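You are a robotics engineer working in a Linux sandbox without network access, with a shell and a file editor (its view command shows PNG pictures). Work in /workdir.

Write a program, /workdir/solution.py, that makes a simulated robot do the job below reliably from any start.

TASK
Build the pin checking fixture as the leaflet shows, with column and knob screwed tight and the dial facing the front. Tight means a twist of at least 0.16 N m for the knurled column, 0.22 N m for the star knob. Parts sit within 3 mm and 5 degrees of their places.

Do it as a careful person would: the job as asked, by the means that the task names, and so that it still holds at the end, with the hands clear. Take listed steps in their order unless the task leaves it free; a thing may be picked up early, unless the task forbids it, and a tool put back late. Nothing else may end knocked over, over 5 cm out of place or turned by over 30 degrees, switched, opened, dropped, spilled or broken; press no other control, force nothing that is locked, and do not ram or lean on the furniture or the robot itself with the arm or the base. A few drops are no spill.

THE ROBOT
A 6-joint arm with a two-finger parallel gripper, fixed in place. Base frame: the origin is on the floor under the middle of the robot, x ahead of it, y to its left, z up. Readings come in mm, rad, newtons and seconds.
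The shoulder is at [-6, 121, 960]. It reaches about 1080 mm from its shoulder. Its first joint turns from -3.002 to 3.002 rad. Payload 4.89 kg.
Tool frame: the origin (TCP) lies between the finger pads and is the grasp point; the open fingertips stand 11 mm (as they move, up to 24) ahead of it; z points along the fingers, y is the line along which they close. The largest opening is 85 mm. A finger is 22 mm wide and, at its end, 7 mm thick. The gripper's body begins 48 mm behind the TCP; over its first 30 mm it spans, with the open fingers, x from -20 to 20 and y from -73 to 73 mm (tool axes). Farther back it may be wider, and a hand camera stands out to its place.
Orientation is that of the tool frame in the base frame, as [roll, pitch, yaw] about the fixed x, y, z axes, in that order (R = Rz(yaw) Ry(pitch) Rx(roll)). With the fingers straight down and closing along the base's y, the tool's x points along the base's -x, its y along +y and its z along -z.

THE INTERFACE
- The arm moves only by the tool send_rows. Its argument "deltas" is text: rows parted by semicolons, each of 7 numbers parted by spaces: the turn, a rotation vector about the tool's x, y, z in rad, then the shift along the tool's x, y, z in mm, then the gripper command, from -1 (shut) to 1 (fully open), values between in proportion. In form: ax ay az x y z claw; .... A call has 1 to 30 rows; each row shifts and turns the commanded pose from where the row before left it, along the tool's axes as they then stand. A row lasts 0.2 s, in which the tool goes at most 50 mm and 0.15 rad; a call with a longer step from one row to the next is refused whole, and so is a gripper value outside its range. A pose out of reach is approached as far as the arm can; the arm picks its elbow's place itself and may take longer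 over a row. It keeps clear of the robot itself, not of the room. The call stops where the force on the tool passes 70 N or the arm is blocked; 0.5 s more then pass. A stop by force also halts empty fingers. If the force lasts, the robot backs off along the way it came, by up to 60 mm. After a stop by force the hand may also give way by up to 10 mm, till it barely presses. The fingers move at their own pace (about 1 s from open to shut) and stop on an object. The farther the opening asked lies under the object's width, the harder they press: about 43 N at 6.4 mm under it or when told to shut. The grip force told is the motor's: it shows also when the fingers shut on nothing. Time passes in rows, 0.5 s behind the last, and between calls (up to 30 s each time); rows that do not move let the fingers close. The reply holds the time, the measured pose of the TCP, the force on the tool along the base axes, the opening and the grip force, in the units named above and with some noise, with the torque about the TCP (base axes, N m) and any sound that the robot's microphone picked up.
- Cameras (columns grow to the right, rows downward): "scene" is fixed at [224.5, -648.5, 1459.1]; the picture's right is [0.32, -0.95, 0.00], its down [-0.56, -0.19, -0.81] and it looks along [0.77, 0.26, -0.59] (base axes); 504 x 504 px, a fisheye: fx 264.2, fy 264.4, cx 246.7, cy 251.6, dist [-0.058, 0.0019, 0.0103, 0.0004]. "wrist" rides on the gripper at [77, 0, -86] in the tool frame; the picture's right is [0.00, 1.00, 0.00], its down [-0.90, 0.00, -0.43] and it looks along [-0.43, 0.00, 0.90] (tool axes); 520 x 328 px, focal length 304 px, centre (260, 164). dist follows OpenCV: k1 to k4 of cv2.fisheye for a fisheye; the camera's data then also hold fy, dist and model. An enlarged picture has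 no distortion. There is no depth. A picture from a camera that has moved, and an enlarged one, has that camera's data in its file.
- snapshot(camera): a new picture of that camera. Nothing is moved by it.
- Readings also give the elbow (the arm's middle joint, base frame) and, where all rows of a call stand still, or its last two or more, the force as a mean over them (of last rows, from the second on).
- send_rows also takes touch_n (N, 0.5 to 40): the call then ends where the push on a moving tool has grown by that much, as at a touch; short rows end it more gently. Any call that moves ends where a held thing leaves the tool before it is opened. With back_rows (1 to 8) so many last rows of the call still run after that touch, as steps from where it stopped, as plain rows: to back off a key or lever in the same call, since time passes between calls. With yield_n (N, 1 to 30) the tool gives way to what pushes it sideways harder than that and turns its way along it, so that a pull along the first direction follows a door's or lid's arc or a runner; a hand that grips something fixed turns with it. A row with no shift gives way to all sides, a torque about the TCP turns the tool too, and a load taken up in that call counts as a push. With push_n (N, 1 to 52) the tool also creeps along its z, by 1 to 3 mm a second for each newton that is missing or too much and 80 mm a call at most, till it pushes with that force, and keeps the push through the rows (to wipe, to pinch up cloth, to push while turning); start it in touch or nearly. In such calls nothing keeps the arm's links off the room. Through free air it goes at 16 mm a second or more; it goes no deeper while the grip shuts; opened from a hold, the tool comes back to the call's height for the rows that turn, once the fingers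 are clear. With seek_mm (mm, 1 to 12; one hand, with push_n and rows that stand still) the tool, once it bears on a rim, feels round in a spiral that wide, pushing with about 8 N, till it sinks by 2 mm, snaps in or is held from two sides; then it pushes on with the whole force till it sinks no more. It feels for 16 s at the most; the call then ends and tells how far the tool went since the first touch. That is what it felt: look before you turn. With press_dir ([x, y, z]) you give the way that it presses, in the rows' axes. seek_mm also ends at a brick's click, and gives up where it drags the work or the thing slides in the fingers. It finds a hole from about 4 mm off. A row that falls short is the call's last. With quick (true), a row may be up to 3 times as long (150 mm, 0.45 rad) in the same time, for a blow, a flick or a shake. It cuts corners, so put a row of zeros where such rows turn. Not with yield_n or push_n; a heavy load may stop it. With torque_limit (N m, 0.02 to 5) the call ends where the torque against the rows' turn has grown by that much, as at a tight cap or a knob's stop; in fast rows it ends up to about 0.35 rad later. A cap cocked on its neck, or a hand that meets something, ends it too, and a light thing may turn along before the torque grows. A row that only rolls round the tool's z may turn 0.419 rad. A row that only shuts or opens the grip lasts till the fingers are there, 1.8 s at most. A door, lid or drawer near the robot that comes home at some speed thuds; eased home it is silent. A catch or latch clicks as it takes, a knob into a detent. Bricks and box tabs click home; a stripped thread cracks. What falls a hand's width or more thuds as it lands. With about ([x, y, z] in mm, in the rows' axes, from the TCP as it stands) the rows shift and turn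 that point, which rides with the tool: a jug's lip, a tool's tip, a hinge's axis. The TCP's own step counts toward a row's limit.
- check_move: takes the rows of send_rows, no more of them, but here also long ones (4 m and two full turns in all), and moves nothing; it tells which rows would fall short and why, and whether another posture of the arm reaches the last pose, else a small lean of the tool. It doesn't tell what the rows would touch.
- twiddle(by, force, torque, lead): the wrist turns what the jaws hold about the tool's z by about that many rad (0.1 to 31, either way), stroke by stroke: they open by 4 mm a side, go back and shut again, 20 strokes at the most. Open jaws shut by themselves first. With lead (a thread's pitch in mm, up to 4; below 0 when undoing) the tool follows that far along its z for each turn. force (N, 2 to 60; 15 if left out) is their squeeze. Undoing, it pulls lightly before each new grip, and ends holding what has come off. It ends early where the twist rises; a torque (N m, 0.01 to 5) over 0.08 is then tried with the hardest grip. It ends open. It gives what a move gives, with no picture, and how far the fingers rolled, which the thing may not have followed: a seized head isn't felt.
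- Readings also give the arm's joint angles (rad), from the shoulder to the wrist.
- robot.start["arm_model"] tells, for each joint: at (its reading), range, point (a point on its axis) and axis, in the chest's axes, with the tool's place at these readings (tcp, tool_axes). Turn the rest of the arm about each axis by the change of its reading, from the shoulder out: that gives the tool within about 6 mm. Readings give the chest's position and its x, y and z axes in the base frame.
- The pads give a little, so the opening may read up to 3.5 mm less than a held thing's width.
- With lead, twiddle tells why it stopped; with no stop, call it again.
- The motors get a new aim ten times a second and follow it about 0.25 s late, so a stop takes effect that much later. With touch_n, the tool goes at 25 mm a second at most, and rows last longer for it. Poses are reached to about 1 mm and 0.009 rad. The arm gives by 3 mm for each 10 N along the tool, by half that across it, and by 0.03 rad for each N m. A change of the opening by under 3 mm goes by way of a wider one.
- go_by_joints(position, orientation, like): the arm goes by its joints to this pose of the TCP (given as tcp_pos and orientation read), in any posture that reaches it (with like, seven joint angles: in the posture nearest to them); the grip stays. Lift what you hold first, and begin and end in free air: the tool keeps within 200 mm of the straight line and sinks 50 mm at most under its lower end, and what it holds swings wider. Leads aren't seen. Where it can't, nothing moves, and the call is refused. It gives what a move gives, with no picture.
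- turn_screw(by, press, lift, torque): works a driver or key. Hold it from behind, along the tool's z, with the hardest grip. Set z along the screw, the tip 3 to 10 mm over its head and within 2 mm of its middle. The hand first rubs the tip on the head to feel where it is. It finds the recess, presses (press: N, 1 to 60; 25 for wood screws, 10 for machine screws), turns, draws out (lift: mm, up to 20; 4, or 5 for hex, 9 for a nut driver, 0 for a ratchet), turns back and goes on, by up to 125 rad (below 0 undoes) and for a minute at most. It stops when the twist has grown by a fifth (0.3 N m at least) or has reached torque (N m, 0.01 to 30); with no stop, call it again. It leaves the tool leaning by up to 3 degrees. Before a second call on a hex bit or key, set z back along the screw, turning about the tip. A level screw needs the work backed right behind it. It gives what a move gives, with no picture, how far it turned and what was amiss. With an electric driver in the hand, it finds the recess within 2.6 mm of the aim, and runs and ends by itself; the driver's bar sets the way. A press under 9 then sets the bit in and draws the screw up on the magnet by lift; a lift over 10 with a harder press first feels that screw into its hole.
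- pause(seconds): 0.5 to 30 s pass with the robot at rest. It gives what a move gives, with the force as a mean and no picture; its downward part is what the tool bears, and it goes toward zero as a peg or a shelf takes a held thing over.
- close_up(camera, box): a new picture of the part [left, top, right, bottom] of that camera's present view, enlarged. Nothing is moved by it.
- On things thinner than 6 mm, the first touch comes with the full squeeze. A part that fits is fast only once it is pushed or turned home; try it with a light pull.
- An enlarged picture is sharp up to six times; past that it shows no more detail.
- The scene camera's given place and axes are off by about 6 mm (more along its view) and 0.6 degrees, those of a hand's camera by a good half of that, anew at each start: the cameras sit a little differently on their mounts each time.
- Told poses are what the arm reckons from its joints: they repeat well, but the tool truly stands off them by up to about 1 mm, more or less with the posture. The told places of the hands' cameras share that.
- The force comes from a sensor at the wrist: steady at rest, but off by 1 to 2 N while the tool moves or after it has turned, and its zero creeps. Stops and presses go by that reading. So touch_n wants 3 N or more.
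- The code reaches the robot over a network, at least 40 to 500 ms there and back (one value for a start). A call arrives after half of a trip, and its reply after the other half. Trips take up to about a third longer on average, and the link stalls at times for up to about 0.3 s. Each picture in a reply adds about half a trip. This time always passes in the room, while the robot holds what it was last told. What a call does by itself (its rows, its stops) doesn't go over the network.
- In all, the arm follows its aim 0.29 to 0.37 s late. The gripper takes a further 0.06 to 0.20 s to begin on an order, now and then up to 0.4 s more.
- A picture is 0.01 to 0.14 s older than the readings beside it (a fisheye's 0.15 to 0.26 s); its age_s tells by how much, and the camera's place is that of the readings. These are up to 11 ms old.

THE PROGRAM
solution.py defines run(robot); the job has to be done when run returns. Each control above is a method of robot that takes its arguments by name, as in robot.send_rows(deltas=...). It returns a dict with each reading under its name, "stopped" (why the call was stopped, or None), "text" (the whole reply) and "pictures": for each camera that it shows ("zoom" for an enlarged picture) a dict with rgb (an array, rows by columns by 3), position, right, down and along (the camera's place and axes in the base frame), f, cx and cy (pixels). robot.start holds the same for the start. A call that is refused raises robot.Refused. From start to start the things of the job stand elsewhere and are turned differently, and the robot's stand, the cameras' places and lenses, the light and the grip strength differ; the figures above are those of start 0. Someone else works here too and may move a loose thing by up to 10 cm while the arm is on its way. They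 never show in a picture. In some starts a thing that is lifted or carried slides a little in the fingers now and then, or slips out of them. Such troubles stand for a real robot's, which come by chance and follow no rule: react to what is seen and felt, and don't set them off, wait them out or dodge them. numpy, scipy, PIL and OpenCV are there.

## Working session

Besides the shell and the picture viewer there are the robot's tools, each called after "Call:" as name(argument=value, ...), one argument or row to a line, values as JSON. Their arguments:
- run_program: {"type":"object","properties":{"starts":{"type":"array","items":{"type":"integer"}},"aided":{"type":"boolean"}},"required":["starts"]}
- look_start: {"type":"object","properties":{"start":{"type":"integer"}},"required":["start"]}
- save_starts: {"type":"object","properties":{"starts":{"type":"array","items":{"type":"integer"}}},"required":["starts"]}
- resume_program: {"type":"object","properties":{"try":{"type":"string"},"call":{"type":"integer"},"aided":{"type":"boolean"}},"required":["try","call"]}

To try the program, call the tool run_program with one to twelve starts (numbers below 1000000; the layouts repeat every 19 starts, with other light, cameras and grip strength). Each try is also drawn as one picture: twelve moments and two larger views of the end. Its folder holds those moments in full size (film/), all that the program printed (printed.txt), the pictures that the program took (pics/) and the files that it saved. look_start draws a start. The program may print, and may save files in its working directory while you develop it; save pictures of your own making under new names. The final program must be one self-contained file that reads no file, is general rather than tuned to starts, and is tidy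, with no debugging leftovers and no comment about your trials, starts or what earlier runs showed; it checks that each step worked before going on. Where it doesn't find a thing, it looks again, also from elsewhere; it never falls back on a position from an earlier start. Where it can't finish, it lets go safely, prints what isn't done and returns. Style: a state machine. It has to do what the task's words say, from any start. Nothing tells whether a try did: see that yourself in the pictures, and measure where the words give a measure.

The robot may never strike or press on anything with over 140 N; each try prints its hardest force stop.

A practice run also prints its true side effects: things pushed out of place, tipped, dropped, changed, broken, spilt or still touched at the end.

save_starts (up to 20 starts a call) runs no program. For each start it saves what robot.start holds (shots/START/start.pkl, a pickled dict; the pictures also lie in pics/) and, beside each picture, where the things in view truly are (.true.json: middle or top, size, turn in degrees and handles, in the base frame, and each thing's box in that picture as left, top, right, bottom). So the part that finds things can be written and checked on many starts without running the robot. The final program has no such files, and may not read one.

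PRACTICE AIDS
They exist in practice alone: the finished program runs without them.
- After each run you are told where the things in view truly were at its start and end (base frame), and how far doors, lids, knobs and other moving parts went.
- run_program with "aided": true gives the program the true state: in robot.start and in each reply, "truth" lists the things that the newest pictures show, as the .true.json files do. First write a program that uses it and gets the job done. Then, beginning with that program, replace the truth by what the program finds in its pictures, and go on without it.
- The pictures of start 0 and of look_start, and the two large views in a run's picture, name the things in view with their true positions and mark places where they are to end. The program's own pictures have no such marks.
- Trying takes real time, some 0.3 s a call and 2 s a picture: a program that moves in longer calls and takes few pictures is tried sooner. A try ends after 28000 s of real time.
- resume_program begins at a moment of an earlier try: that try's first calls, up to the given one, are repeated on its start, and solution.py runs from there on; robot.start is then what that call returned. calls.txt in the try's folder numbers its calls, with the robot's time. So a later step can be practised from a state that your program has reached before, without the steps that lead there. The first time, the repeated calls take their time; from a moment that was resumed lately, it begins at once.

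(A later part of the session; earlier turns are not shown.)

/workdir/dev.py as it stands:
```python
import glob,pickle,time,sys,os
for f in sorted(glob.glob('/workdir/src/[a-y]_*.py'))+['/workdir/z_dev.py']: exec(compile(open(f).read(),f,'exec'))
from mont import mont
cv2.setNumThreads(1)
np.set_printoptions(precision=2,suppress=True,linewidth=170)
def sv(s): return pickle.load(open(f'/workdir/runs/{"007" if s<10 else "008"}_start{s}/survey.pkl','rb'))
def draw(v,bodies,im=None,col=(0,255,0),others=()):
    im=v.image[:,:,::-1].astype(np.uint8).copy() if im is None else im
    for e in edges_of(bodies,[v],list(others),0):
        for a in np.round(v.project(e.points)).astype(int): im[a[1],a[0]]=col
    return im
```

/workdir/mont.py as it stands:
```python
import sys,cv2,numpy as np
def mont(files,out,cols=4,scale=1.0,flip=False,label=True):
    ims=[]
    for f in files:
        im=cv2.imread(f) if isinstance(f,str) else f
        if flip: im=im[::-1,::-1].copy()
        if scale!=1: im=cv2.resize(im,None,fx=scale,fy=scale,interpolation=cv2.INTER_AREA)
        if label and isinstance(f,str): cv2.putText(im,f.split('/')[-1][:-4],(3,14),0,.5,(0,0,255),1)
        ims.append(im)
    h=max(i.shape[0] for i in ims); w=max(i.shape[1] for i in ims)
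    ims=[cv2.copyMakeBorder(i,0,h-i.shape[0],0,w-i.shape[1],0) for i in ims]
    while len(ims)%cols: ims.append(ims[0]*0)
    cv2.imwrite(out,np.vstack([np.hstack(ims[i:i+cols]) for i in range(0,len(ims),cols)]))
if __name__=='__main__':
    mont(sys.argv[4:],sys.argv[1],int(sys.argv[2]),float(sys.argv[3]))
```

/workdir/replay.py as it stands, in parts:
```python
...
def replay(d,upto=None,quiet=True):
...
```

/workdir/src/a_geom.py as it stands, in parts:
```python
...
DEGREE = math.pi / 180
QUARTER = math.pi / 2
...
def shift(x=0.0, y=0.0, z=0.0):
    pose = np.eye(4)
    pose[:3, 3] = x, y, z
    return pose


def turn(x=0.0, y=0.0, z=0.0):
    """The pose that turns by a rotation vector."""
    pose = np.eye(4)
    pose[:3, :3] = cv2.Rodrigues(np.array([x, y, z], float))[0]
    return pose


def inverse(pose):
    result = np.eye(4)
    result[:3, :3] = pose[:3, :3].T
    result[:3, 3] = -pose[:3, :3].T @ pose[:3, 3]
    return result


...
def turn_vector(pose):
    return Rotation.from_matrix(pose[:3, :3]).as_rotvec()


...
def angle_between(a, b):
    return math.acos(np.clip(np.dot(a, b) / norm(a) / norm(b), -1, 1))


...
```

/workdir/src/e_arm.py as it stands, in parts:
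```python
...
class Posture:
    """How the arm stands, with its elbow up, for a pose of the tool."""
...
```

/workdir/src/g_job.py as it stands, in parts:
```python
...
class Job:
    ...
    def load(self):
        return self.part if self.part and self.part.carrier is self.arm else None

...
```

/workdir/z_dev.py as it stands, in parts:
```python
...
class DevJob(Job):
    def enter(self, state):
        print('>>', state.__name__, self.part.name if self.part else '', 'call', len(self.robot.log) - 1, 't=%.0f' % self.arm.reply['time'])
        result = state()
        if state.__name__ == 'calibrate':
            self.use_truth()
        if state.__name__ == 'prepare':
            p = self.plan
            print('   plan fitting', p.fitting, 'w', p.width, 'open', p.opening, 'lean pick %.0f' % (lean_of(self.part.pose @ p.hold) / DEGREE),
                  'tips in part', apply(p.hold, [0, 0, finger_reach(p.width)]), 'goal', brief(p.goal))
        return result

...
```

```bash
cd /workdir; grep -v -E '^>> (choose|locate|prepare|lift|aim|release|grip)' runs/015_start6/trace.txt | sed -E 's/; the commanded pose.*//; s/the force on the tool changed by as much as was asked/touch/' | cut -c1-330
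```

```text
>> survey  call 0 t=0
>> calibrate  call 19 t=26
   calibration 0.9750576615333557 [-1.18  2.35 -3.29 -0.39  0.06  0.03]
   WRONG leaflet None [892.0, 15.0, 873.0]
   WRONG knurled column None [739.0, 190.0, 783.0]
   plan fitting True w 12 open 28 lean pick 0 tips in part [ 0. -0. 11.] goal [ -17.  -38.   18.   -0.   -0. -180.]
   aim s=0.97 seen=1.00 [-0.13 -0.23 -0.01  0.   -0.    0.31]
   grip off [ 0.53  0.1  -0.48  0.34 -0.28  0.25] F [-0.57  0.08 -0.11] w 11.8  
   load s=0.93 seen=0.77 [ 0.24 -0.81  0.01 -0.18 -0.01  0.32]
>> carry left vee block call 43 t=95
   base from high s=0.87 seen=0.81 [592.84 109.4  739.95   0.01  -0.01 -89.99]
   base from low s=0.98 seen=0.55 [593.39 109.15 739.88   0.01  -0.01 -90.13]
   load s=0.95 seen=0.76 [-0.5  -0.    0.8  -0.03 -0.03 -0.19] slide 0.3 [ 0.21  0.03  0.08  0.13 -0.38 -0.07]
>> seat left vee block call 48 t=103
   over off [ 0.32  0.23  9.09  0.09 -0.34  0.15] F [ 0.74 -2.91 -1.35] w 11.8  
   touch off [ 0.52 -0.57  0.19  0.09  0.06  0.15] F [ 0.7  0.3 -0.5] w 11.8 stopped in row 9: touch
   push off [ 0.52 -0.27 -0.61  0.09  0.06  0.15] F [-2.71  0.38 12.49] w 11.8  
   open off [0. 0. 0. 0. 0. 0.] F [ 0.2   0.06 -0.46] w 19.6  
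>> verify left vee block call 55 t=121
   base s=0.96 seen=0.90 [593.3  109.4  739.91   0.01  -0.01 -90.06]
   verify s=0.96 seen=0.87 [-0.15 -0.17 -0.26 -0.05  0.51  0.16]
   plan fitting True w 12 open 28 lean pick 0 tips in part [ 0. -0. 11.] goal [  17.  -38.   18.   -0.    0. -180.]
   aim s=0.96 seen=1.00 [-0.37 -0.07  0.3  -0.   -0.    0.21]
   grip off [ 0.33  0.11 -0.7   0.34 -0.21  0.24] F [ 0.13 -0.41  0.27] w 11.8  
   load s=0.89 seen=0.76 [-1.31 -0.81  0.01 -0.09 -0.06  0.04]
>> carry right vee block call 71 t=157
   base from high s=0.93 seen=0.77 [593.36 109.29 739.67   0.01  -0.01 -90.03]
   base from low s=0.99 seen=0.51 [593.74 109.65 739.61   0.01  -0.01 -89.96]
   load s=0.95 seen=0.75 [-0.9  -0.05  1.    0.05 -0.65 -0.11] slide 1.2 [-1.14 -0.01  0.15  0.15  2.19 -0.1 ]
>> seat right vee block call 76 t=164
   over off [ 0.16 -1.06  8.89 -0.06 -0.11 -0.03] F [-0.38 -0.35 -0.27] w 11.8  
   touch off [ 0.06 -0.26  5.29 -0.12  0.17  0.38] F [ 0.5 -0.4 -2.1] w 11.8 stopped in row 6: touch
   seek off [-0.04 -1.26  0.59  0.68 -0.11  0.26] F [0.25 0.   5.89] w 11.8 stopped in row 11: it sank and bears again, or is held from two sides
   touch off [-0.04 -1.16  0.59  0.68 -0.11  0.26] F [0.3 0.2 0.5] w 11.8 stopped in row 5: touch
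   push off [ 0.16 -1.06  0.29  0.63 -0.11  0.26] F [-3.02  0.33 13.3 ] w 11.8  
   open off [0. 0. 0. 0. 0. 0.] F [ 0.56 -0.72  0.23] w 18.5  
>> verify right vee block call 85 t=191
   base s=0.91 seen=0.87 [593.22 109.54 740.24   0.01  -0.01 -90.  ]
   verify s=0.98 seen=0.87 [-0.   -0.1   0.21 -0.1   0.04 -0.  ]
   plan fitting True w 15 open 31 lean pick 0 tips in part [ 0.  0. 38.] goal [-33.  -38.   11.5   0.    0.    0. ]
   aim s=1.00 seen=1.00 [ 0.09  0.16  0.5   0.    0.   -0.13]
   grip off [-0.67 -0.19  0.14 -0.13 -0.06  0.09] F [ 0.33 -0.01  0.12] w 14.8  
   load s=0.98 seen=0.74 [-0.62 -1.4  -0.01  0.55 -0.04  0.  ]
>> carry end stop call 101 t=226
   base from high s=0.97 seen=0.77 [592.77 109.43 740.16   0.01  -0.01 -90.01]
   base from low s=0.99 seen=0.60 [593.4  109.18 740.04   0.01  -0.01 -90.02]
   load s=0.98 seen=0.74 [ 0.33 -0.21 -0.65  0.32 -0.24 -0.01] slide 0.2 [-0.21  0.04  0.15  0.09  0.21  0.  ]
>> seat end stop call 106 t=234
   over off [-0.48 -0.12 14.97 -0.18  0.13  0.23] F [-2.01  3.23  0.07] w 14.8  
   touch off [ 0.12 -0.12 10.67  0.24  0.13 -0.29] F [-0.1 -1.  -0.5] w 14.8 stopped in row 6: touch
   seek off [ 0.02 -3.12 -3.93  2.91 -0.99 -0.06] F [-1.05 -1.44  6.81] w 14.8 stopped in row 11: it sank and bears again, or is held from two sides
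   touch off [ 0.02 -3.22 -3.93  3.02 -1.02 -0.06] F [0.  0.1 0. ] w 14.8  
   push off [ 0.42 -3.12 -5.23  2.85 -0.98 -0.06] F [-2.85  0.63 12.79] w 14.8  
   open off [0. 0. 0. 0. 0. 0.] F [-0.08  0.18  0.76] w 21.8  
>> verify end stop call 115 t=266
   base s=0.96 seen=0.90 [593.34 109.24 739.93   0.01  -0.01 -90.01]
   verify s=1.00 seen=0.89 [ 0.58 -0.03  0.26  0.03  0.15 -0.03]
   plan fitting True w 12 open 28 lean pick 15 tips in part [ 1.34  0.   -6.57] goal [  0.  -38.   47.8   0.   90.    0. ]
   aim s=0.91 seen=1.00 [ 0.46  0.25 -0.04  0.   -0.    0.13]
   grip off [ 0.11  0.38  0.12  0.2  -0.09  0.29] F [-0.54  0.21 -0.09] w 11.8  
   load s=0.90 seen=0.65 [-1.08 -0.84 -0.01  0.03 -0.06 -0.06]
>> carry reference pin call 131 t=300
   base from high s=0.99 seen=1.00 [593.17 109.31 740.17   0.01  -0.01 -89.83]
   base from low s=0.98 seen=1.00 [593.34 109.05 740.4    0.01  -0.01 -89.9 ]
   load s=0.99 seen=0.66 [ 0.41 -0.02  0.19  0.04 -3.16 -0.24] slide 1.5 [-1.5   0.09 -0.12  0.02  2.23 -0.14]
>> seat reference pin call 136 t=311
   over off [ 0.24  1.57  5.82  0.02 -0.14  0.16] F [-3.14  5.37  1.99] w 11.8  
   touch off [-0.66 -0.23 -2.98  0.02 -0.25 -0.44] F [-0.2 -0.3  2.4] w 11.8  
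   open off [0. 0. 0. 0. 0. 0.] F [-0.07 -0.6   0.47] w 19.2  
>> verify reference pin call 142 t=326
   base s=0.91 seen=1.00 [593.27 109.4  739.99   0.01  -0.01 -90.02]
   verify s=0.80 seen=1.00 [ 1.73 -0.1  -2.7  -0.03 -0.26 -0.15]
   plan fitting True w 26 open 42 lean pick 0 tips in part [-0.  0. 17.] goal [ 0. 20. 24.  0.  0.  0.]
   aim s=0.89 seen=1.00 [ 0.21  0.08  0.51 -0.   -0.   -0.27]
   grip off [ 0.54  0.47 -0.72  0.05  0.32 -0.04] F [ 1.15 -0.48  0.2 ] w 25.9  
   load s=0.92 seen=0.66 [ 0.68 -0.52  0.   -0.08  0.09  0.01]
>> carry knurled column call 158 t=360
   base from high s=0.97 seen=1.00 [593.31 109.33 740.07   0.01  -0.01 -89.98]
   base from low s=0.96 seen=1.00 [593.43 109.28 739.86   0.01  -0.01 -89.99]
   load s=0.93 seen=0.68 [-1.35 -0.02  1.07  0.03 -1.08 -0.  ] slide 2.0 [-0.5   0.01  0.96  0.   -1.43 -0.01]
>> start_thread knurled column call 163 t=370
   over off [ 0.18 -0.36 17.34  0.12  0.36  0.18] F [ 3.09 -4.22 -3.75] w 25.9  
   touch off [ 0.48  0.04  6.64  0.12 -0.11  0.07] F [ 0.9 -1.5  0. ] w 25.9 stopped in row 12: touch
>> screw knurled column call 165 t=377
   twiddle off [   0.78    0.14    2.54    0.34   -1.06 -179.9 ] F [-2.99  4.53  1.57] w 39.2  
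   twiddle off [  0.98   0.24   2.04  -0.37   0.31 -17.69] F [-0.41  0.85  0.6 ] w 40.0 the twist at the wrist rose to the torque asked for 
   open off [0. 0. 0. 0. 0. 0.] F [-0.38  0.94  0.59] w 32.9  
>> verify knurled column call 171 t=500
   base s=0.92 seen=1.00 [593.17 109.29 739.78   0.01  -0.01 -90.06]
   verify s=0.83 seen=1.00 [ 0.11  0.04  0.65 -0.05 -0.16 -0.01]
   plan fitting True w 12 open 28 lean pick 0 tips in part [ 0. -0. 56.] goal [ 0. 52.  8.  0. -0. 90.]
   aim s=0.93 seen=0.71 [-0.14  0.17 -0.45 -0.   -0.    0.01]
   grip off [-0.78  0.29 -0.35 -0.19  0.16 -0.4 ] F [ 0.9  -0.37 -0.04] w 11.8  
   load s=0.75 seen=0.76 [ 0.58 -0.23  0.   -0.48  0.01  0.  ]
>> carry guide rod call 187 t=534
   base from high s=0.98 seen=1.00 [593.08 109.79 740.14   0.01  -0.01 -90.04]
   base from low s=0.94 seen=1.00 [593.22 109.69 740.28   0.01  -0.01 -90.04]
   load s=0.99 seen=0.76 [-0.08 -0.24  0.98  0.18  0.58 -0.  ] slide 2.6 [ 0.57  0.03 -0.42  0.25 -2.18 -0.02]
>> seat guide rod call 192 t=543
   over off [ 0.44  0.36 19.21 -0.26  0.11 -0.12] F [ 1.97 -2.71 -2.37] w 11.8  
   touch off [-0.56 -0.44 15.61  0.21  0.1   0.38] F [ 0.8 -0.2 -0.5] w 11.8 stopped in row 6: touch
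   seek off [-2.66 -0.94 13.91  0.05 -0.27  1.13] F [ 0.81 -0.04  6.7 ] w 11.8  
   touch off [-2.26 -0.64 13.91 -0.12 -0.05  0.22] F [-0.7  0.1  1.4] w 11.8 stopped in row 4: touch
   push off [-2.46 -0.44 13.51  0.11 -0.29  0.21] F [-0.7  -0.56 12.01] w 11.8  
   open off [0. 0. 0. 0. 0. 0.] F [-0.08  0.64  0.38] w 19.2  
>> verify guide rod call 201 t=580
   base s=0.88 seen=1.00 [593.04 109.58 740.22   0.01  -0.01 -90.04]
   verify s=0.29 seen=0.75 [-0.4   1.69  0.21 -0.39 -0.33  0.03]
   plan fitting True w 24 open 40 lean pick 0 tips in part [0. 0. 7.] goal [ 0. 20. 54.  0. -0. 60.]
   aim s=0.99 seen=1.00 [-0.02  0.25  0.5  -0.    0.    0.23]
   grip off [ 0.26 -0.62  0.87 -0.33 -0.13  0.09] F [ 0.1  -0.06  0.76] w 23.7  
   load s=0.97 seen=0.79 [-0.22 -0.69 -0.02 -0.09  0.17  0.03]
>> carry height sleeve call 217 t=613
   base from high s=0.90 seen=1.00 [593.13 109.16 740.27   0.01  -0.01 -89.96]
   base from low s=0.93 seen=1.00 [593.04 109.36 740.18   0.01  -0.01 -89.95]
   load s=0.95 seen=0.79 [ 0.14 -0.    0.05 -0.02  1.29  0.03] slide 0.2 [ 0.27  0.02 -0.02  0.08 -0.6   0.  ]
>> seat height sleeve call 222 t=619
   over off [ 0.62 -0.09 58.55  0.09 -0.13 -0.01] F [-1.18  0.97  0.26] w 23.7  
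   touch off [ 0.92 -0.19 25.65  0.01  0.36 -0.01] F [ 2.7 -0.6 -0.9] w 23.7 stopped in row 25: touch
   seek off [ 1.82  1.21 -3.05 -0.92  0.73 -1.04] F [ 2.41 -0.13  5.48] w 23.3 stopped in row 11: it sank and bears again, or is held from two sides
   touch off [ 1.82  1.21 -3.05 -0.92  0.73 -1.04] F [-0.4 -0.1  2.6] w 23.3  
   push off [ 1.92  1.11 -3.05 -0.84  0.64 -1.04] F [-3.09 -0.26 12.97] w 23.3  
   open off [0. 0. 0. 0. 0. 0.] F [-0.28 -0.16  0.03] w 31.4  
>> verify height sleeve call 231 t=655
   base s=0.90 seen=1.00 [593.32 109.45 740.     0.01  -0.01 -90.02]
   verify s=0.97 seen=0.80 [-0.22  0.08  0.96 -0.14  0.2   0.04]
   plan fitting True w 28 open 44 lean pick 0 tips in part [-0.  -6.   2.5] goal [ 0.   6.8 74.   0.   0.   0. ]
   aim s=0.94 seen=1.00 [-0.04 -0.15  0.36  0.   -0.   -0.02]
   grip off [ 0.06 -0.2  -0.33  0.04 -0.08 -0.19] F [-0.46 -0.07 -0.07] w 28.1  
   load s=0.99 seen=0.86 [ 0.68 -0.77  0.04  0.    0.28  0.08]
>> carry gauge arm call 247 t=689
   base from high s=0.87 seen=0.81 [592.99 109.5  740.27   0.01  -0.01 -90.09]
   base from low s=0.86 seen=0.85 [593.07 109.39 740.27   0.01  -0.01 -90.03]
   load s=0.99 seen=0.87 [-0.07 -0.02  0.18 -0.    0.05  0.03] slide 0.3 [-0.03 -0.01  0.16 -0.01 -0.14  0.03]
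>> seat gauge arm call 252 t=697
   over off [ 0.25  0.37 39.77  0.12  0.13 -0.28] F [ 0.74 -2.13 -1.55] w 28.1  
   touch off [ 0.75 -0.43 -4.73  0.23 -0.33  0.19] F [-0.1 -0.6 -1.4] w 28.1  
   push off [  0.65  -0.43 -39.83   0.23  -0.27   0.19] F [ 0.22 -0.61 -1.69] w 28.1  
   open off [0. 0. 0. 0. 0. 0.] F [ 0.24 -0.57 -0.64] w 35.1  
>> verify gauge arm call 259 t=718
   base s=0.77 seen=0.97 [593.17 109.34 739.68   0.01  -0.01 -90.08]
   verify s=0.30 seen=0.95 [-0.79  0.58  2.89  0.69 -0.26 -4.6 ]
   plan fitting True w 26 open 42 lean pick 0 tips in part [0.  0.  4.5] goal [ 0. 20. 88.  0. -0. 30.]
   aim s=0.90 seen=1.00 [ 0.2  -0.2  -0.17 -0.    0.   -0.44]
thick washer, grip: the hand met something on the way in (stopped in row 12: touch
>> recover thick washer call 272 t=751
```

```bash
cd /workdir && python - <<'EOF'
s=open('z_dev.py').read()
s=s.replace("        result = state()\n","""        if state.__name__ == 'release':
            self.at_release = self.arm.pose, self.part.place
        result = state()
        if state.__name__ == 'verify':
            tool, place = self.at_release
            true = inverse(tool) @ self.part.pose
            print('   IN-HAND error (tool frame)', true[:3, 3] - place[:3, 3], 'tilt %.1f' % (angle_between(true[:3, 2], place[:3, 2]) / DEGREE), 'in hand at', place[:3, 3], 'roll %.1f' % Posture(tool).roll)
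""")
open('z_dev.py','w').write(s)
EOF
OMP_NUM_THREADS=1 python -c "
from replay import *
replay('runs/015_start6',quiet=False)" | grep -E 'IN-HAND|>> verify'
OMP_NUM_THREADS=1 python replay.py runs/015_start6 70 76 106 157 163 186 192 216 222
```

```text
>> verify left vee block call 55 t=121
   IN-HAND error (tool frame) [ 0.75  0.59 -0.37] tilt 0.4 in hand at [ 0.23 -0.98 35.03] roll -0.0
>> verify right vee block call 85 t=191
   IN-HAND error (tool frame) [ 0.87  0.61 -0.55] tilt 0.6 in hand at [-1.01 -0.97 34.81] roll -0.1
>> verify end stop call 115 t=266
   IN-HAND error (tool frame) [ 1.39 -0.55 -5.38] tilt 2.9 in hand at [-1.05 -1.59 62.59] roll 0.2
>> verify reference pin call 142 t=326
   IN-HAND error (tool frame) [-1.09  0.38 -0.15] tilt 0.3 in hand at [-6.21 -1.06 21.72] roll 1.4
>> verify knurled column call 171 t=500
   IN-HAND error (tool frame) [0.7  0.08 1.47] tilt 0.4 in hand at [ 0.21 -0.56 40.3 ] roll -0.3
>> verify guide rod call 201 t=580
   IN-HAND error (tool frame) [-3.65  1.58 13.26] tilt 0.8 in hand at [-1.5  -0.42 79.69] roll 0.2
>> verify height sleeve call 231 t=655
   IN-HAND error (tool frame) [ 1.16  0.55 -3.82] tilt 1.1 in hand at [-0.89 -0.69 31.97] roll -0.8
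>> verify gauge arm call 259 t=718
   IN-HAND error (tool frame) [ 47.13  45.58 -42.37] tilt 0.7 in hand at [-5.12 -0.79 26.09] roll -0.1
```

View /workdir/pics/d.png

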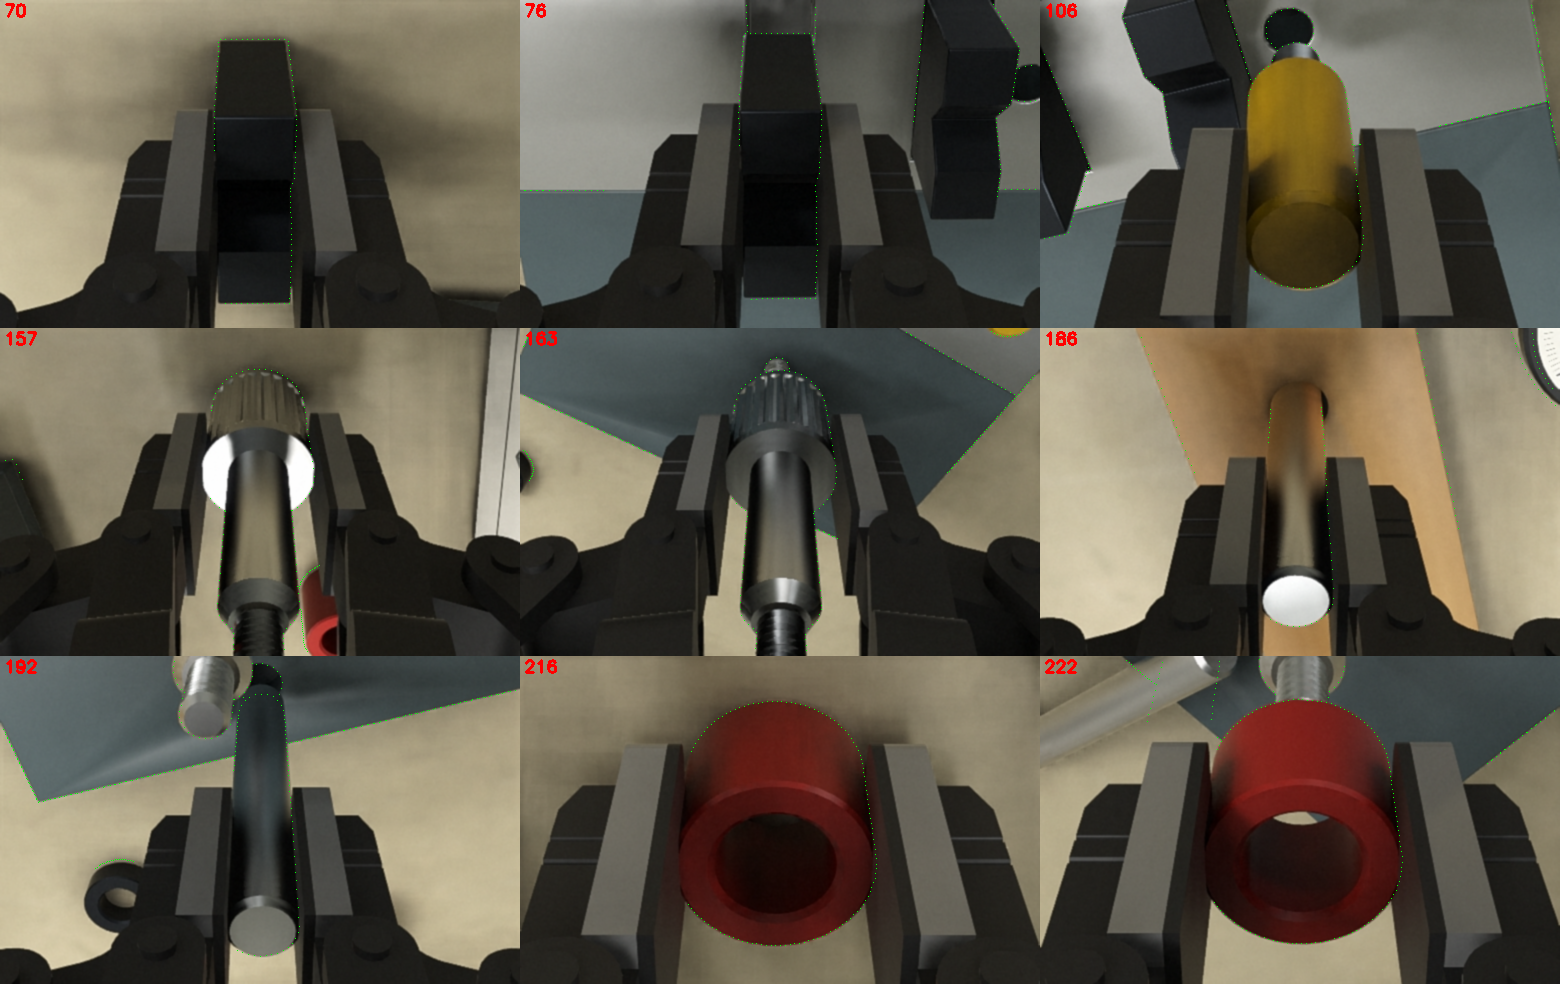

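```bash
cd /workdir && cat > dbg4.py <<'EOF'
from dev import *
log=pickle.load(open(sys.argv[1]+'/log.pkl','rb'))
def P(r):
    T=shift(*r['tcp_pos']); T[:3,:3]=Rotation.from_euler('xyz',r['orientation']).as_matrix(); return T
M=[]
for i,(n,kw,r) in enumerate(log):
    if 'tcp_pos' in r: T=P(r); last=i
    for k,p in r.get('pictures',{}).items():
        if k=='scene': continue
        C=shift(*p['position']); C[:3,:3]=np.c_[p['right'],p['down'],p['along']]
        m=inverse(T)@C; M.append(np.r_[m[:3,3],turn_vector(m@inverse(turn(y=-0.4447)@turn(z=QUARTER)))/DEGREE,i-last,Posture(T).roll])
M=np.array(M); print(M[0]); print(M[1:].mean(0)); print(M[1:].std(0)); print(M[13:19]); print(M[-8:])
EOF
python dbg4.py runs/015_start6
```

```text
[ 77.3   -0.68 -85.8    0.02  -0.01  -0.04   0.     0.08]
[ 77.22  -0.37 -85.88   0.03  -0.01  -0.01   1.15   0.09]
[0.47 0.41 0.16 0.04 0.04 0.04 0.36 0.88]
[[ 76.67   0.54 -85.98  -0.05   0.06   0.07   1.    -2.1 ]
 [ 77.56  -0.38 -85.78   0.07  -0.04   0.     1.    -0.01]
 [ 76.    -0.24 -85.85   0.    -0.11  -0.06   1.     2.1 ]
 [ 75.97  -0.21 -85.9   -0.     0.    -0.07   1.     2.1 ]
 [ 77.39  -0.46 -85.79   0.08  -0.03   0.03   1.     0.01]
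 [ 76.92   0.9  -85.68   0.02  -0.04   0.09   1.    -2.1 ]]
[[ 77.16  -0.57 -85.81   0.01   0.07  -0.04   1.    -0.12]
 [ 77.46  -0.37 -85.81   0.03   0.02  -0.04   1.    -0.12]
 [ 77.46  -0.37 -85.81   0.03   0.02  -0.04   2.    -0.12]
 [ 77.44  -0.39 -86.23   0.08   0.05  -0.01   1.    -0.05]
 [ 76.47  -0.87 -85.74  -0.08  -0.11  -0.08   1.     1.54]
 [ 77.48  -0.31 -85.92   0.09  -0.03  -0.02   1.    -0.22]
 [ 77.22  -0.58 -85.9    0.06  -0.05  -0.02   1.     0.64]
 [ 77.85   0.03 -86.1    0.01   0.05  -0.01   1.    -0.93]]
```

```bash
cd /workdir && ls && wc -l src/*.py
```

```text
build.sh
colours.py
dbg1.py
dbg2.py
dbg3.py
dbg4.py
dev.py
dev_fit.py
grip_ov.py
measure.py
mont.py
motion_dev.py
ortho.py
pics
replay.py
runs
shots
show_truth.py
solution.py
src
st.py
start0
t_plan.py
t_survey.py
tri.py
z_dev.py
  144 src/a_geom.py
  164 src/b_kinds.py
  343 src/c_vision.py
  206 src/d_world.py
  124 src/e_arm.py
  202 src/f_plan.py
  312 src/g_job.py
 1495 total
```

```bash
cd /workdir && cat src/a_geom.py src/b_kinds.py
```

```text
import collections
import functools
import itertools
import math
from dataclasses import dataclass, field

import cv2
import numpy as np
from scipy.spatial import ConvexHull
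from scipy.spatial.transform import Rotation

BENCH = 740.0
UP = np.array([0.0, 0.0, 1.0])
DEGREE = math.pi / 180
QUARTER = math.pi / 2


# ---------------------------------------------------------------- poses and shapes (mm, rad)

def shift(x=0.0, y=0.0, z=0.0):
    pose = np.eye(4)
    pose[:3, 3] = x, y, z
    return pose


def turn(x=0.0, y=0.0, z=0.0):
    """The pose that turns by a rotation vector."""
    pose = np.eye(4)
    pose[:3, :3] = cv2.Rodrigues(np.array([x, y, z], float))[0]
    return pose


def inverse(pose):
    result = np.eye(4)
    result[:3, :3] = pose[:3, :3].T
    result[:3, 3] = -pose[:3, :3].T @ pose[:3, 3]
    return result


def apply(pose, points):
    return np.asarray(points, float) @ pose[:3, :3].T + pose[:3, 3]


def turn_vector(pose):
    return Rotation.from_matrix(pose[:3, :3]).as_rotvec()


def heading(pose):
    return math.atan2(pose[1, 0], pose[0, 0])


def wrap(angle):
    return (angle + math.pi) % (2 * math.pi) - math.pi


def norm(vector):
    return float(np.linalg.norm(vector))


def angle_between(a, b):
    return math.acos(np.clip(np.dot(a, b) / norm(a) / norm(b), -1, 1))


def all_round(count):
    return [wrap(2 * math.pi * k / count) for k in range(count)]


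def circle(radius, x=0.0, y=0.0, z=0.0):
    angles = np.array(all_round(32))
    return np.c_[x + radius * np.cos(angles), y + radius * np.sin(angles), np.full(len(angles), float(z))]


def rectangle(width, depth, x=0.0, y=0.0, z=0.0):
    return np.array([[x + i * width / 2, y + j * depth / 2, z] for i, j in ((-1, -1), (1, -1), (1, 1), (-1, 1))])


def box(width, depth, bottom, top, x=0.0, y=0.0):
    return np.vstack([rectangle(width, depth, x, y, bottom), rectangle(width, depth, x, y, top)])


def prism(width, profile):
    """A convex (y, z) profile drawn out along x."""
    return np.array([[x, y, z] for x in (-width / 2, width / 2) for y, z in profile], float)


def cylinder(radius, bottom, top, chamfers=(0, 0), x=0.0, y=0.0):
    rings = {(radius - chamfers[0], bottom), (radius, bottom + chamfers[0]),
             (radius, top - chamfers[1]), (radius - chamfers[1], top)}
    return np.vstack([circle(r, x, y, z) for r, z in sorted(rings)])


def skin(piece, spacing):
    """Points about `spacing` apart on the surface of a convex piece."""
    points = [piece]
    for a, b, c in piece[ConvexHull(piece).simplices]:
        steps = math.ceil(max(norm(a - b), norm(b - c), norm(c - a)) / spacing * 1.5)
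        i, j = np.triu_indices(steps + 1)
        points.append(a + np.outer(i / steps, b - a) + np.outer((steps - j) / steps, c - a))
    points = np.vstack(points)
    return points[np.unique(np.round(points / spacing), axis=0, return_index=True)[1]]


class Shape:
    """A union of convex pieces. `loops` are (points, normal) of rims and borders that show on its faces;
    `studs` are pieces whose outline shows against the others."""

    def __init__(self, pieces, loops=(), studs=()):
        self.groups = [list(pieces)] + [[stud] for stud in studs]
        self.pieces = list(pieces) + list(studs)
        self.loops = list(loops)
        self.points = np.vstack(self.pieces)
        self.low, self.high = self.points.min(0), self.points.max(0)
        self.middle = (self.low + self.high) / 2
        self.radius = np.linalg.norm(self.points - self.middle, axis=1).max()

    def planes(self):
        return [np.unique(ConvexHull(piece).equations.round(4), axis=0) for piece in self.pieces]

    def cloud(self):
        return np.vstack([skin(piece, np.clip(np.ptp(piece, axis=0).prod() ** (1 / 3) / 6, 3, 10)) for piece in self.pieces])

    def distance(self, points):
        """A lower bound of each point's distance from the shape; below zero inside."""
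        return np.min([(points @ p[:, :3].T + p[:, 3]).max(1) for p in self.planes], axis=0)

    def gap(self, points, enough):
        """The least distance of the points from the shape, or `enough` if it is more than that."""
        near = ((points > self.low - enough) & (points < self.high + enough)).all(1)
        return min(enough, self.distance(points[near]).min()) if near.any() else enough

    def covers(self, points, eye, margin):
        """Which points the shape, grown by the margin, hides from the eye."""
        rays = eye - points
        rays /= np.linalg.norm(rays, axis=1, keepdims=True)
        near = np.linalg.norm(np.cross(self.middle - points, rays), axis=1) < self.radius + margin
        hidden = np.zeros(len(points), bool)
        for planes in self.planes if near.any() else ():
            slope = rays[near] @ planes[:, :3].T + 1e-9
            crossing = (margin - points[near] @ planes[:, :3].T - planes[:, 3]) / slope
            enters = np.where(slope < 0, crossing, 1.5).max(1)
            hidden[near] |= enters < np.where(slope > 0, crossing, np.inf).min(1)
        return hidden


# ---------------------------------------------------------------- the things of the job

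@dataclass
class Grip:
    """A way to hold a part. In each of its frames, y is the closing line and z the usual way in."""
    frames: list
    width: float
    depth: float            # how far the fingertips usually pass a frame's origin
    patch: np.ndarray       # (x, z) points of a frame at which a pad can bear on the part


@dataclass(eq=False)
class Kind:
    shape: Shape
    paint: str
    painted: list = None    # the pieces that bear the paint, if not all
    sides: int = 1          # how often it looks the same in a turn about its z; 0 if it is round
    rests: list = field(default_factory=lambda: [np.eye(4)])   # poses on a flat top, the usual one first
    grips: list = ()
    entry: float = 0.0      # the way from its first touch at the fixture to its seat
    torque: float = 0.0     # N m with which it is screwed on
    lean: float = 20.0      # degrees by which the hand may lean while fitting it


DOWN = turn(y=math.pi)
LAID = turn(x=-QUARTER)


def on_top(*loops):
    return [(loop, UP) for loop in loops]


def resting(shape, attitude):
    return shift(z=-apply(attitude, shape.points)[:, 2].min()) @ attitude


def side_grip(bottom, top, tips, width, headings=all_round(24), breadth=0.0):
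    """A grip from above on upright faces that run from bottom to top, with the fingertips at height `tips`."""
    middle = (max(bottom, tips) + min(top, tips + 24)) / 2
    patch = np.array(list(itertools.product(np.linspace(-breadth / 2, breadth / 2, 9 if breadth else 1),
                                            np.linspace(middle - top, middle - bottom, 33))))
    return Grip([shift(z=middle) @ turn(z=angle) @ DOWN for angle in headings], width, middle - tips, patch)


def loose_part(shape, paint, grips, attitudes, **more):
    return Kind(shape, paint, rests=[resting(shape, a) for a in attitudes], grips=grips, **more)


def make_kinds():
    upright, flipped = np.eye(4), turn(x=math.pi)
    along, across = (0, math.pi), (QUARTER, -QUARTER)

    def toppled(degrees):
        return turn(x=-degrees * DEGREE)

    base = Shape([box(147, 141, 0, 8), box(150, 144, 8, 24)],
                 on_top(circle(6.2, 0, 52, 24), circle(4.25, -33, -38, 24), rectangle(150, 0, 0, -12, 24),
                        rectangle(150, 144, z=24),
                        rectangle(13.2, 37, 17, -38, 24), rectangle(13.2, 37, -17, -38, 24)),
                 [cylinder(4, 24, 38, (0, 1), y=20)])
    block = Shape([box(220, 60, 0, 26), box(66, 60, 26, 54, 77)],
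                  on_top(circle(4.5, 76, 0, 54), circle(6.5, 10, 0, 26), circle(4.5, -35, 0, 26)))
    cradle = Shape([box(70, 50, 0, 5.5), box(8, 36, 5.5, 20, 18), box(8, 36, 5.5, 20, -18)])
    board = prism(420, [(-96, 0), (-93, 0), (40, 265), (37, 265)])
    vee = Shape([prism(12, [(0, 0), (s * 18, 0), (s * 18, 26), (s * 7.2, 26), (0, 18.8)]) for s in (-1, 1)])
    stop = Shape([cylinder(4, 0, 12.5, (0.8, 0)), cylinder(7.5, 12.5, 49, (0.5, 1.1))])
    pin = Shape([cylinder(6, -24, 24, (0.8, 0.8))])
    column = Shape([cylinder(13, 0, 30), cylinder(7, 30, 69, (0, 3)), cylinder(4, 69, 86, (0, 1))])
    rod = Shape([cylinder(6, 0, 85, (1, 1))])
    sleeve = Shape([cylinder(12, 0, 20, (0.5, 0.5))])
    arm = Shape([box(27.8, 116.8, 0, 13.8)],
                on_top(circle(6.2, 0, -45, 13.8), circle(7.2, 0, 13.2, 13.8), circle(6.4, 0, 45.3, 13.8)))
    washer = Shape([cylinder(13, 0, 9, (0.4, 0.4))])
    knob = Shape([cylinder(11, 0, 11), cylinder(16.4, 11, 25, (0, 2.6))]
                 + [cylinder(6, 11, 25, (0, 2.6), 13.7 * math.cos(a), 13.7 * math.sin(a)) for a in all_round(6)])
    bush = Shape([cylinder(6, 0, 12, (0.8, 0)), cylinder(10, 12, 22, (0.5, 0.5))])

    facing = turn(x=QUARTER)
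    face = apply(facing, cylinder(25.3, 11.9, 12))
    dial = Shape([apply(facing, cylinder(26, -8, 7)), apply(facing, cylinder(28, 7, 12, (0, 0.5))),
                  cylinder(6, -31.5, -25), cylinder(4, -54.5, -25, (1.5, 0)), cylinder(2, -78, -54, (1.2, 0)),
                  cylinder(4, 25, 37, (0, 0.5))], [(apply(facing, circle(25.3, z=12)), np.array([0, -1, 0]))])
    by_bezel = Grip([facing @ shift(z=9.5) @ turn(z=angle) @ DOWN for angle in all_round(24)], 56, 12,
                    np.c_[np.zeros(11), np.linspace(-2.5, 2.5, 11)])
    by_middle = Grip([turn(z=angle) @ turn(y=QUARTER) for angle in all_round(24)], 12, 3,
                     np.c_[np.linspace(-12, 12, 25), np.zeros(25)])

    return {
        'base': Kind(base, 'slate', [box(150, 84, 8, 24, y=30)]),
        'block': Kind(block, 'wood'),
        'cradle': Kind(cradle, 'wood', sides=2),
        'leaflet': Kind(Shape([board, box(420, 190, 0, 2)]), 'white', [board]),
        'vee': loose_part(vee, 'dark', [side_grip(0, 22, 11, 12, across, 30), side_grip(0, 26, 11, 36, along, 10)],
                          [upright, turn(y=QUARTER), LAID, flipped], entry=6, sides=2),
        'stop': loose_part(stop, 'yellow', [side_grip(13, 48, 35, 15)], [upright, LAID, flipped], entry=12.5,
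                           painted=stop.pieces[1:], sides=0),
        'pin': loose_part(pin, 'steel', [by_middle], [LAID], entry=3, sides=0),
        'column': loose_part(column, 'steel', [side_grip(0, 30, 17, 26), side_grip(31, 66, 36, 14)],
                             [upright, toppled(96)], entry=14, torque=0.3, lean=1, sides=0),
        'rod': loose_part(rod, 'steel', [side_grip(1, 84, 56, 12)], [upright, LAID], entry=16, sides=0),
        'sleeve': loose_part(sleeve, 'red', [side_grip(0.5, 19.5, 4, 24)], [upright, LAID], entry=56, sides=0),
        'arm': loose_part(arm, 'blue', [side_grip(0, 14, 2.5, 28, across, 40)], [upright, turn(y=QUARTER)], entry=36),
        'washer': loose_part(washer, 'dark', [side_grip(0.5, 8.5, 1.5, 26)], [upright, LAID], entry=22, sides=0),
        'knob': loose_part(knob, 'dark', [side_grip(11, 22.5, 10, 35.5, all_round(6), 14)],
                           [upright, toppled(60), flipped], entry=13, torque=0.36, lean=1, sides=6),
        'bush': loose_part(bush, 'yellow', [side_grip(12.5, 21.5, 13.5, 20)], [upright, toppled(70), flipped],
                           entry=12, sides=0),
        'dial': loose_part(dial, 'white', [by_bezel], [LAID, facing], entry=46.5, lean=50, painted=[face]),
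    }


KINDS = make_kinds()


@dataclass(eq=False)
class Thing:
    name: str
    kind: Kind
    seat: np.ndarray = None     # where it belongs, in the frame of the fixture's base
    host: 'Thing' = None        # the part that takes it there, if that has some play of its own
    carrier: object = None      # what it rides on: a holder, the base or the arm; None on the bench
    place: np.ndarray = None    # its pose on the carrier; None while that isn't known

    @property
    def pose(self):
        if self.carrier is None:
            return self.place
        return None if self.carrier.pose is None else self.carrier.pose @ self.place

    @pose.setter
    def pose(self, pose):
        self.place = pose if self.carrier is None else inverse(self.carrier.pose) @ pose

    def put(self, pose, carrier=None):
        self.carrier = carrier
        self.pose = pose

    @property
    def body(self):
        return self.kind.shape, self.pose

    @property
    def middle(self):
        return apply(self.pose, self.kind.shape.middle)


def finger_reach(width):
    """How far the fingertips stand ahead of the TCP at an opening."""
    return math.sqrt(57.5 ** 2 - (width / 2 - 5.5) ** 2) - 33


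@functools.lru_cache(maxsize=None)
def hand(width):
    """The gripper at a whole number of mm of opening, in the tool frame: its fingers, their links and its body."""
    y, z = width / 2, finger_reach(width)
    fingers, links = [], []
    for s in (-1, 1):
        fingers += [box(22, 7.5, z - 38, z, y=s * (y + 3.75)), box(16, 14.5, z - 34, z - 6, y=s * (y + 7.25))]
        links += [prism(28, [(s * y, z - 33), (s * (y + 15), z - 31), (s * (y + 33), z - 40), (s * y, z - 50)]),
                  prism(40, [(s * y, z - 42), (s * (y + 33), z - 42), (s * 70, z - 90), (s * 66, -95), (s * 8, -80)])]
    body = [box(40, 60, -80, -48), cylinder(40, -200, -78), box(22, 24, -120, -76, -47), box(38, 28, -116, -76, 83)]
    return Shape(fingers), Shape(links), Shape(body)
```

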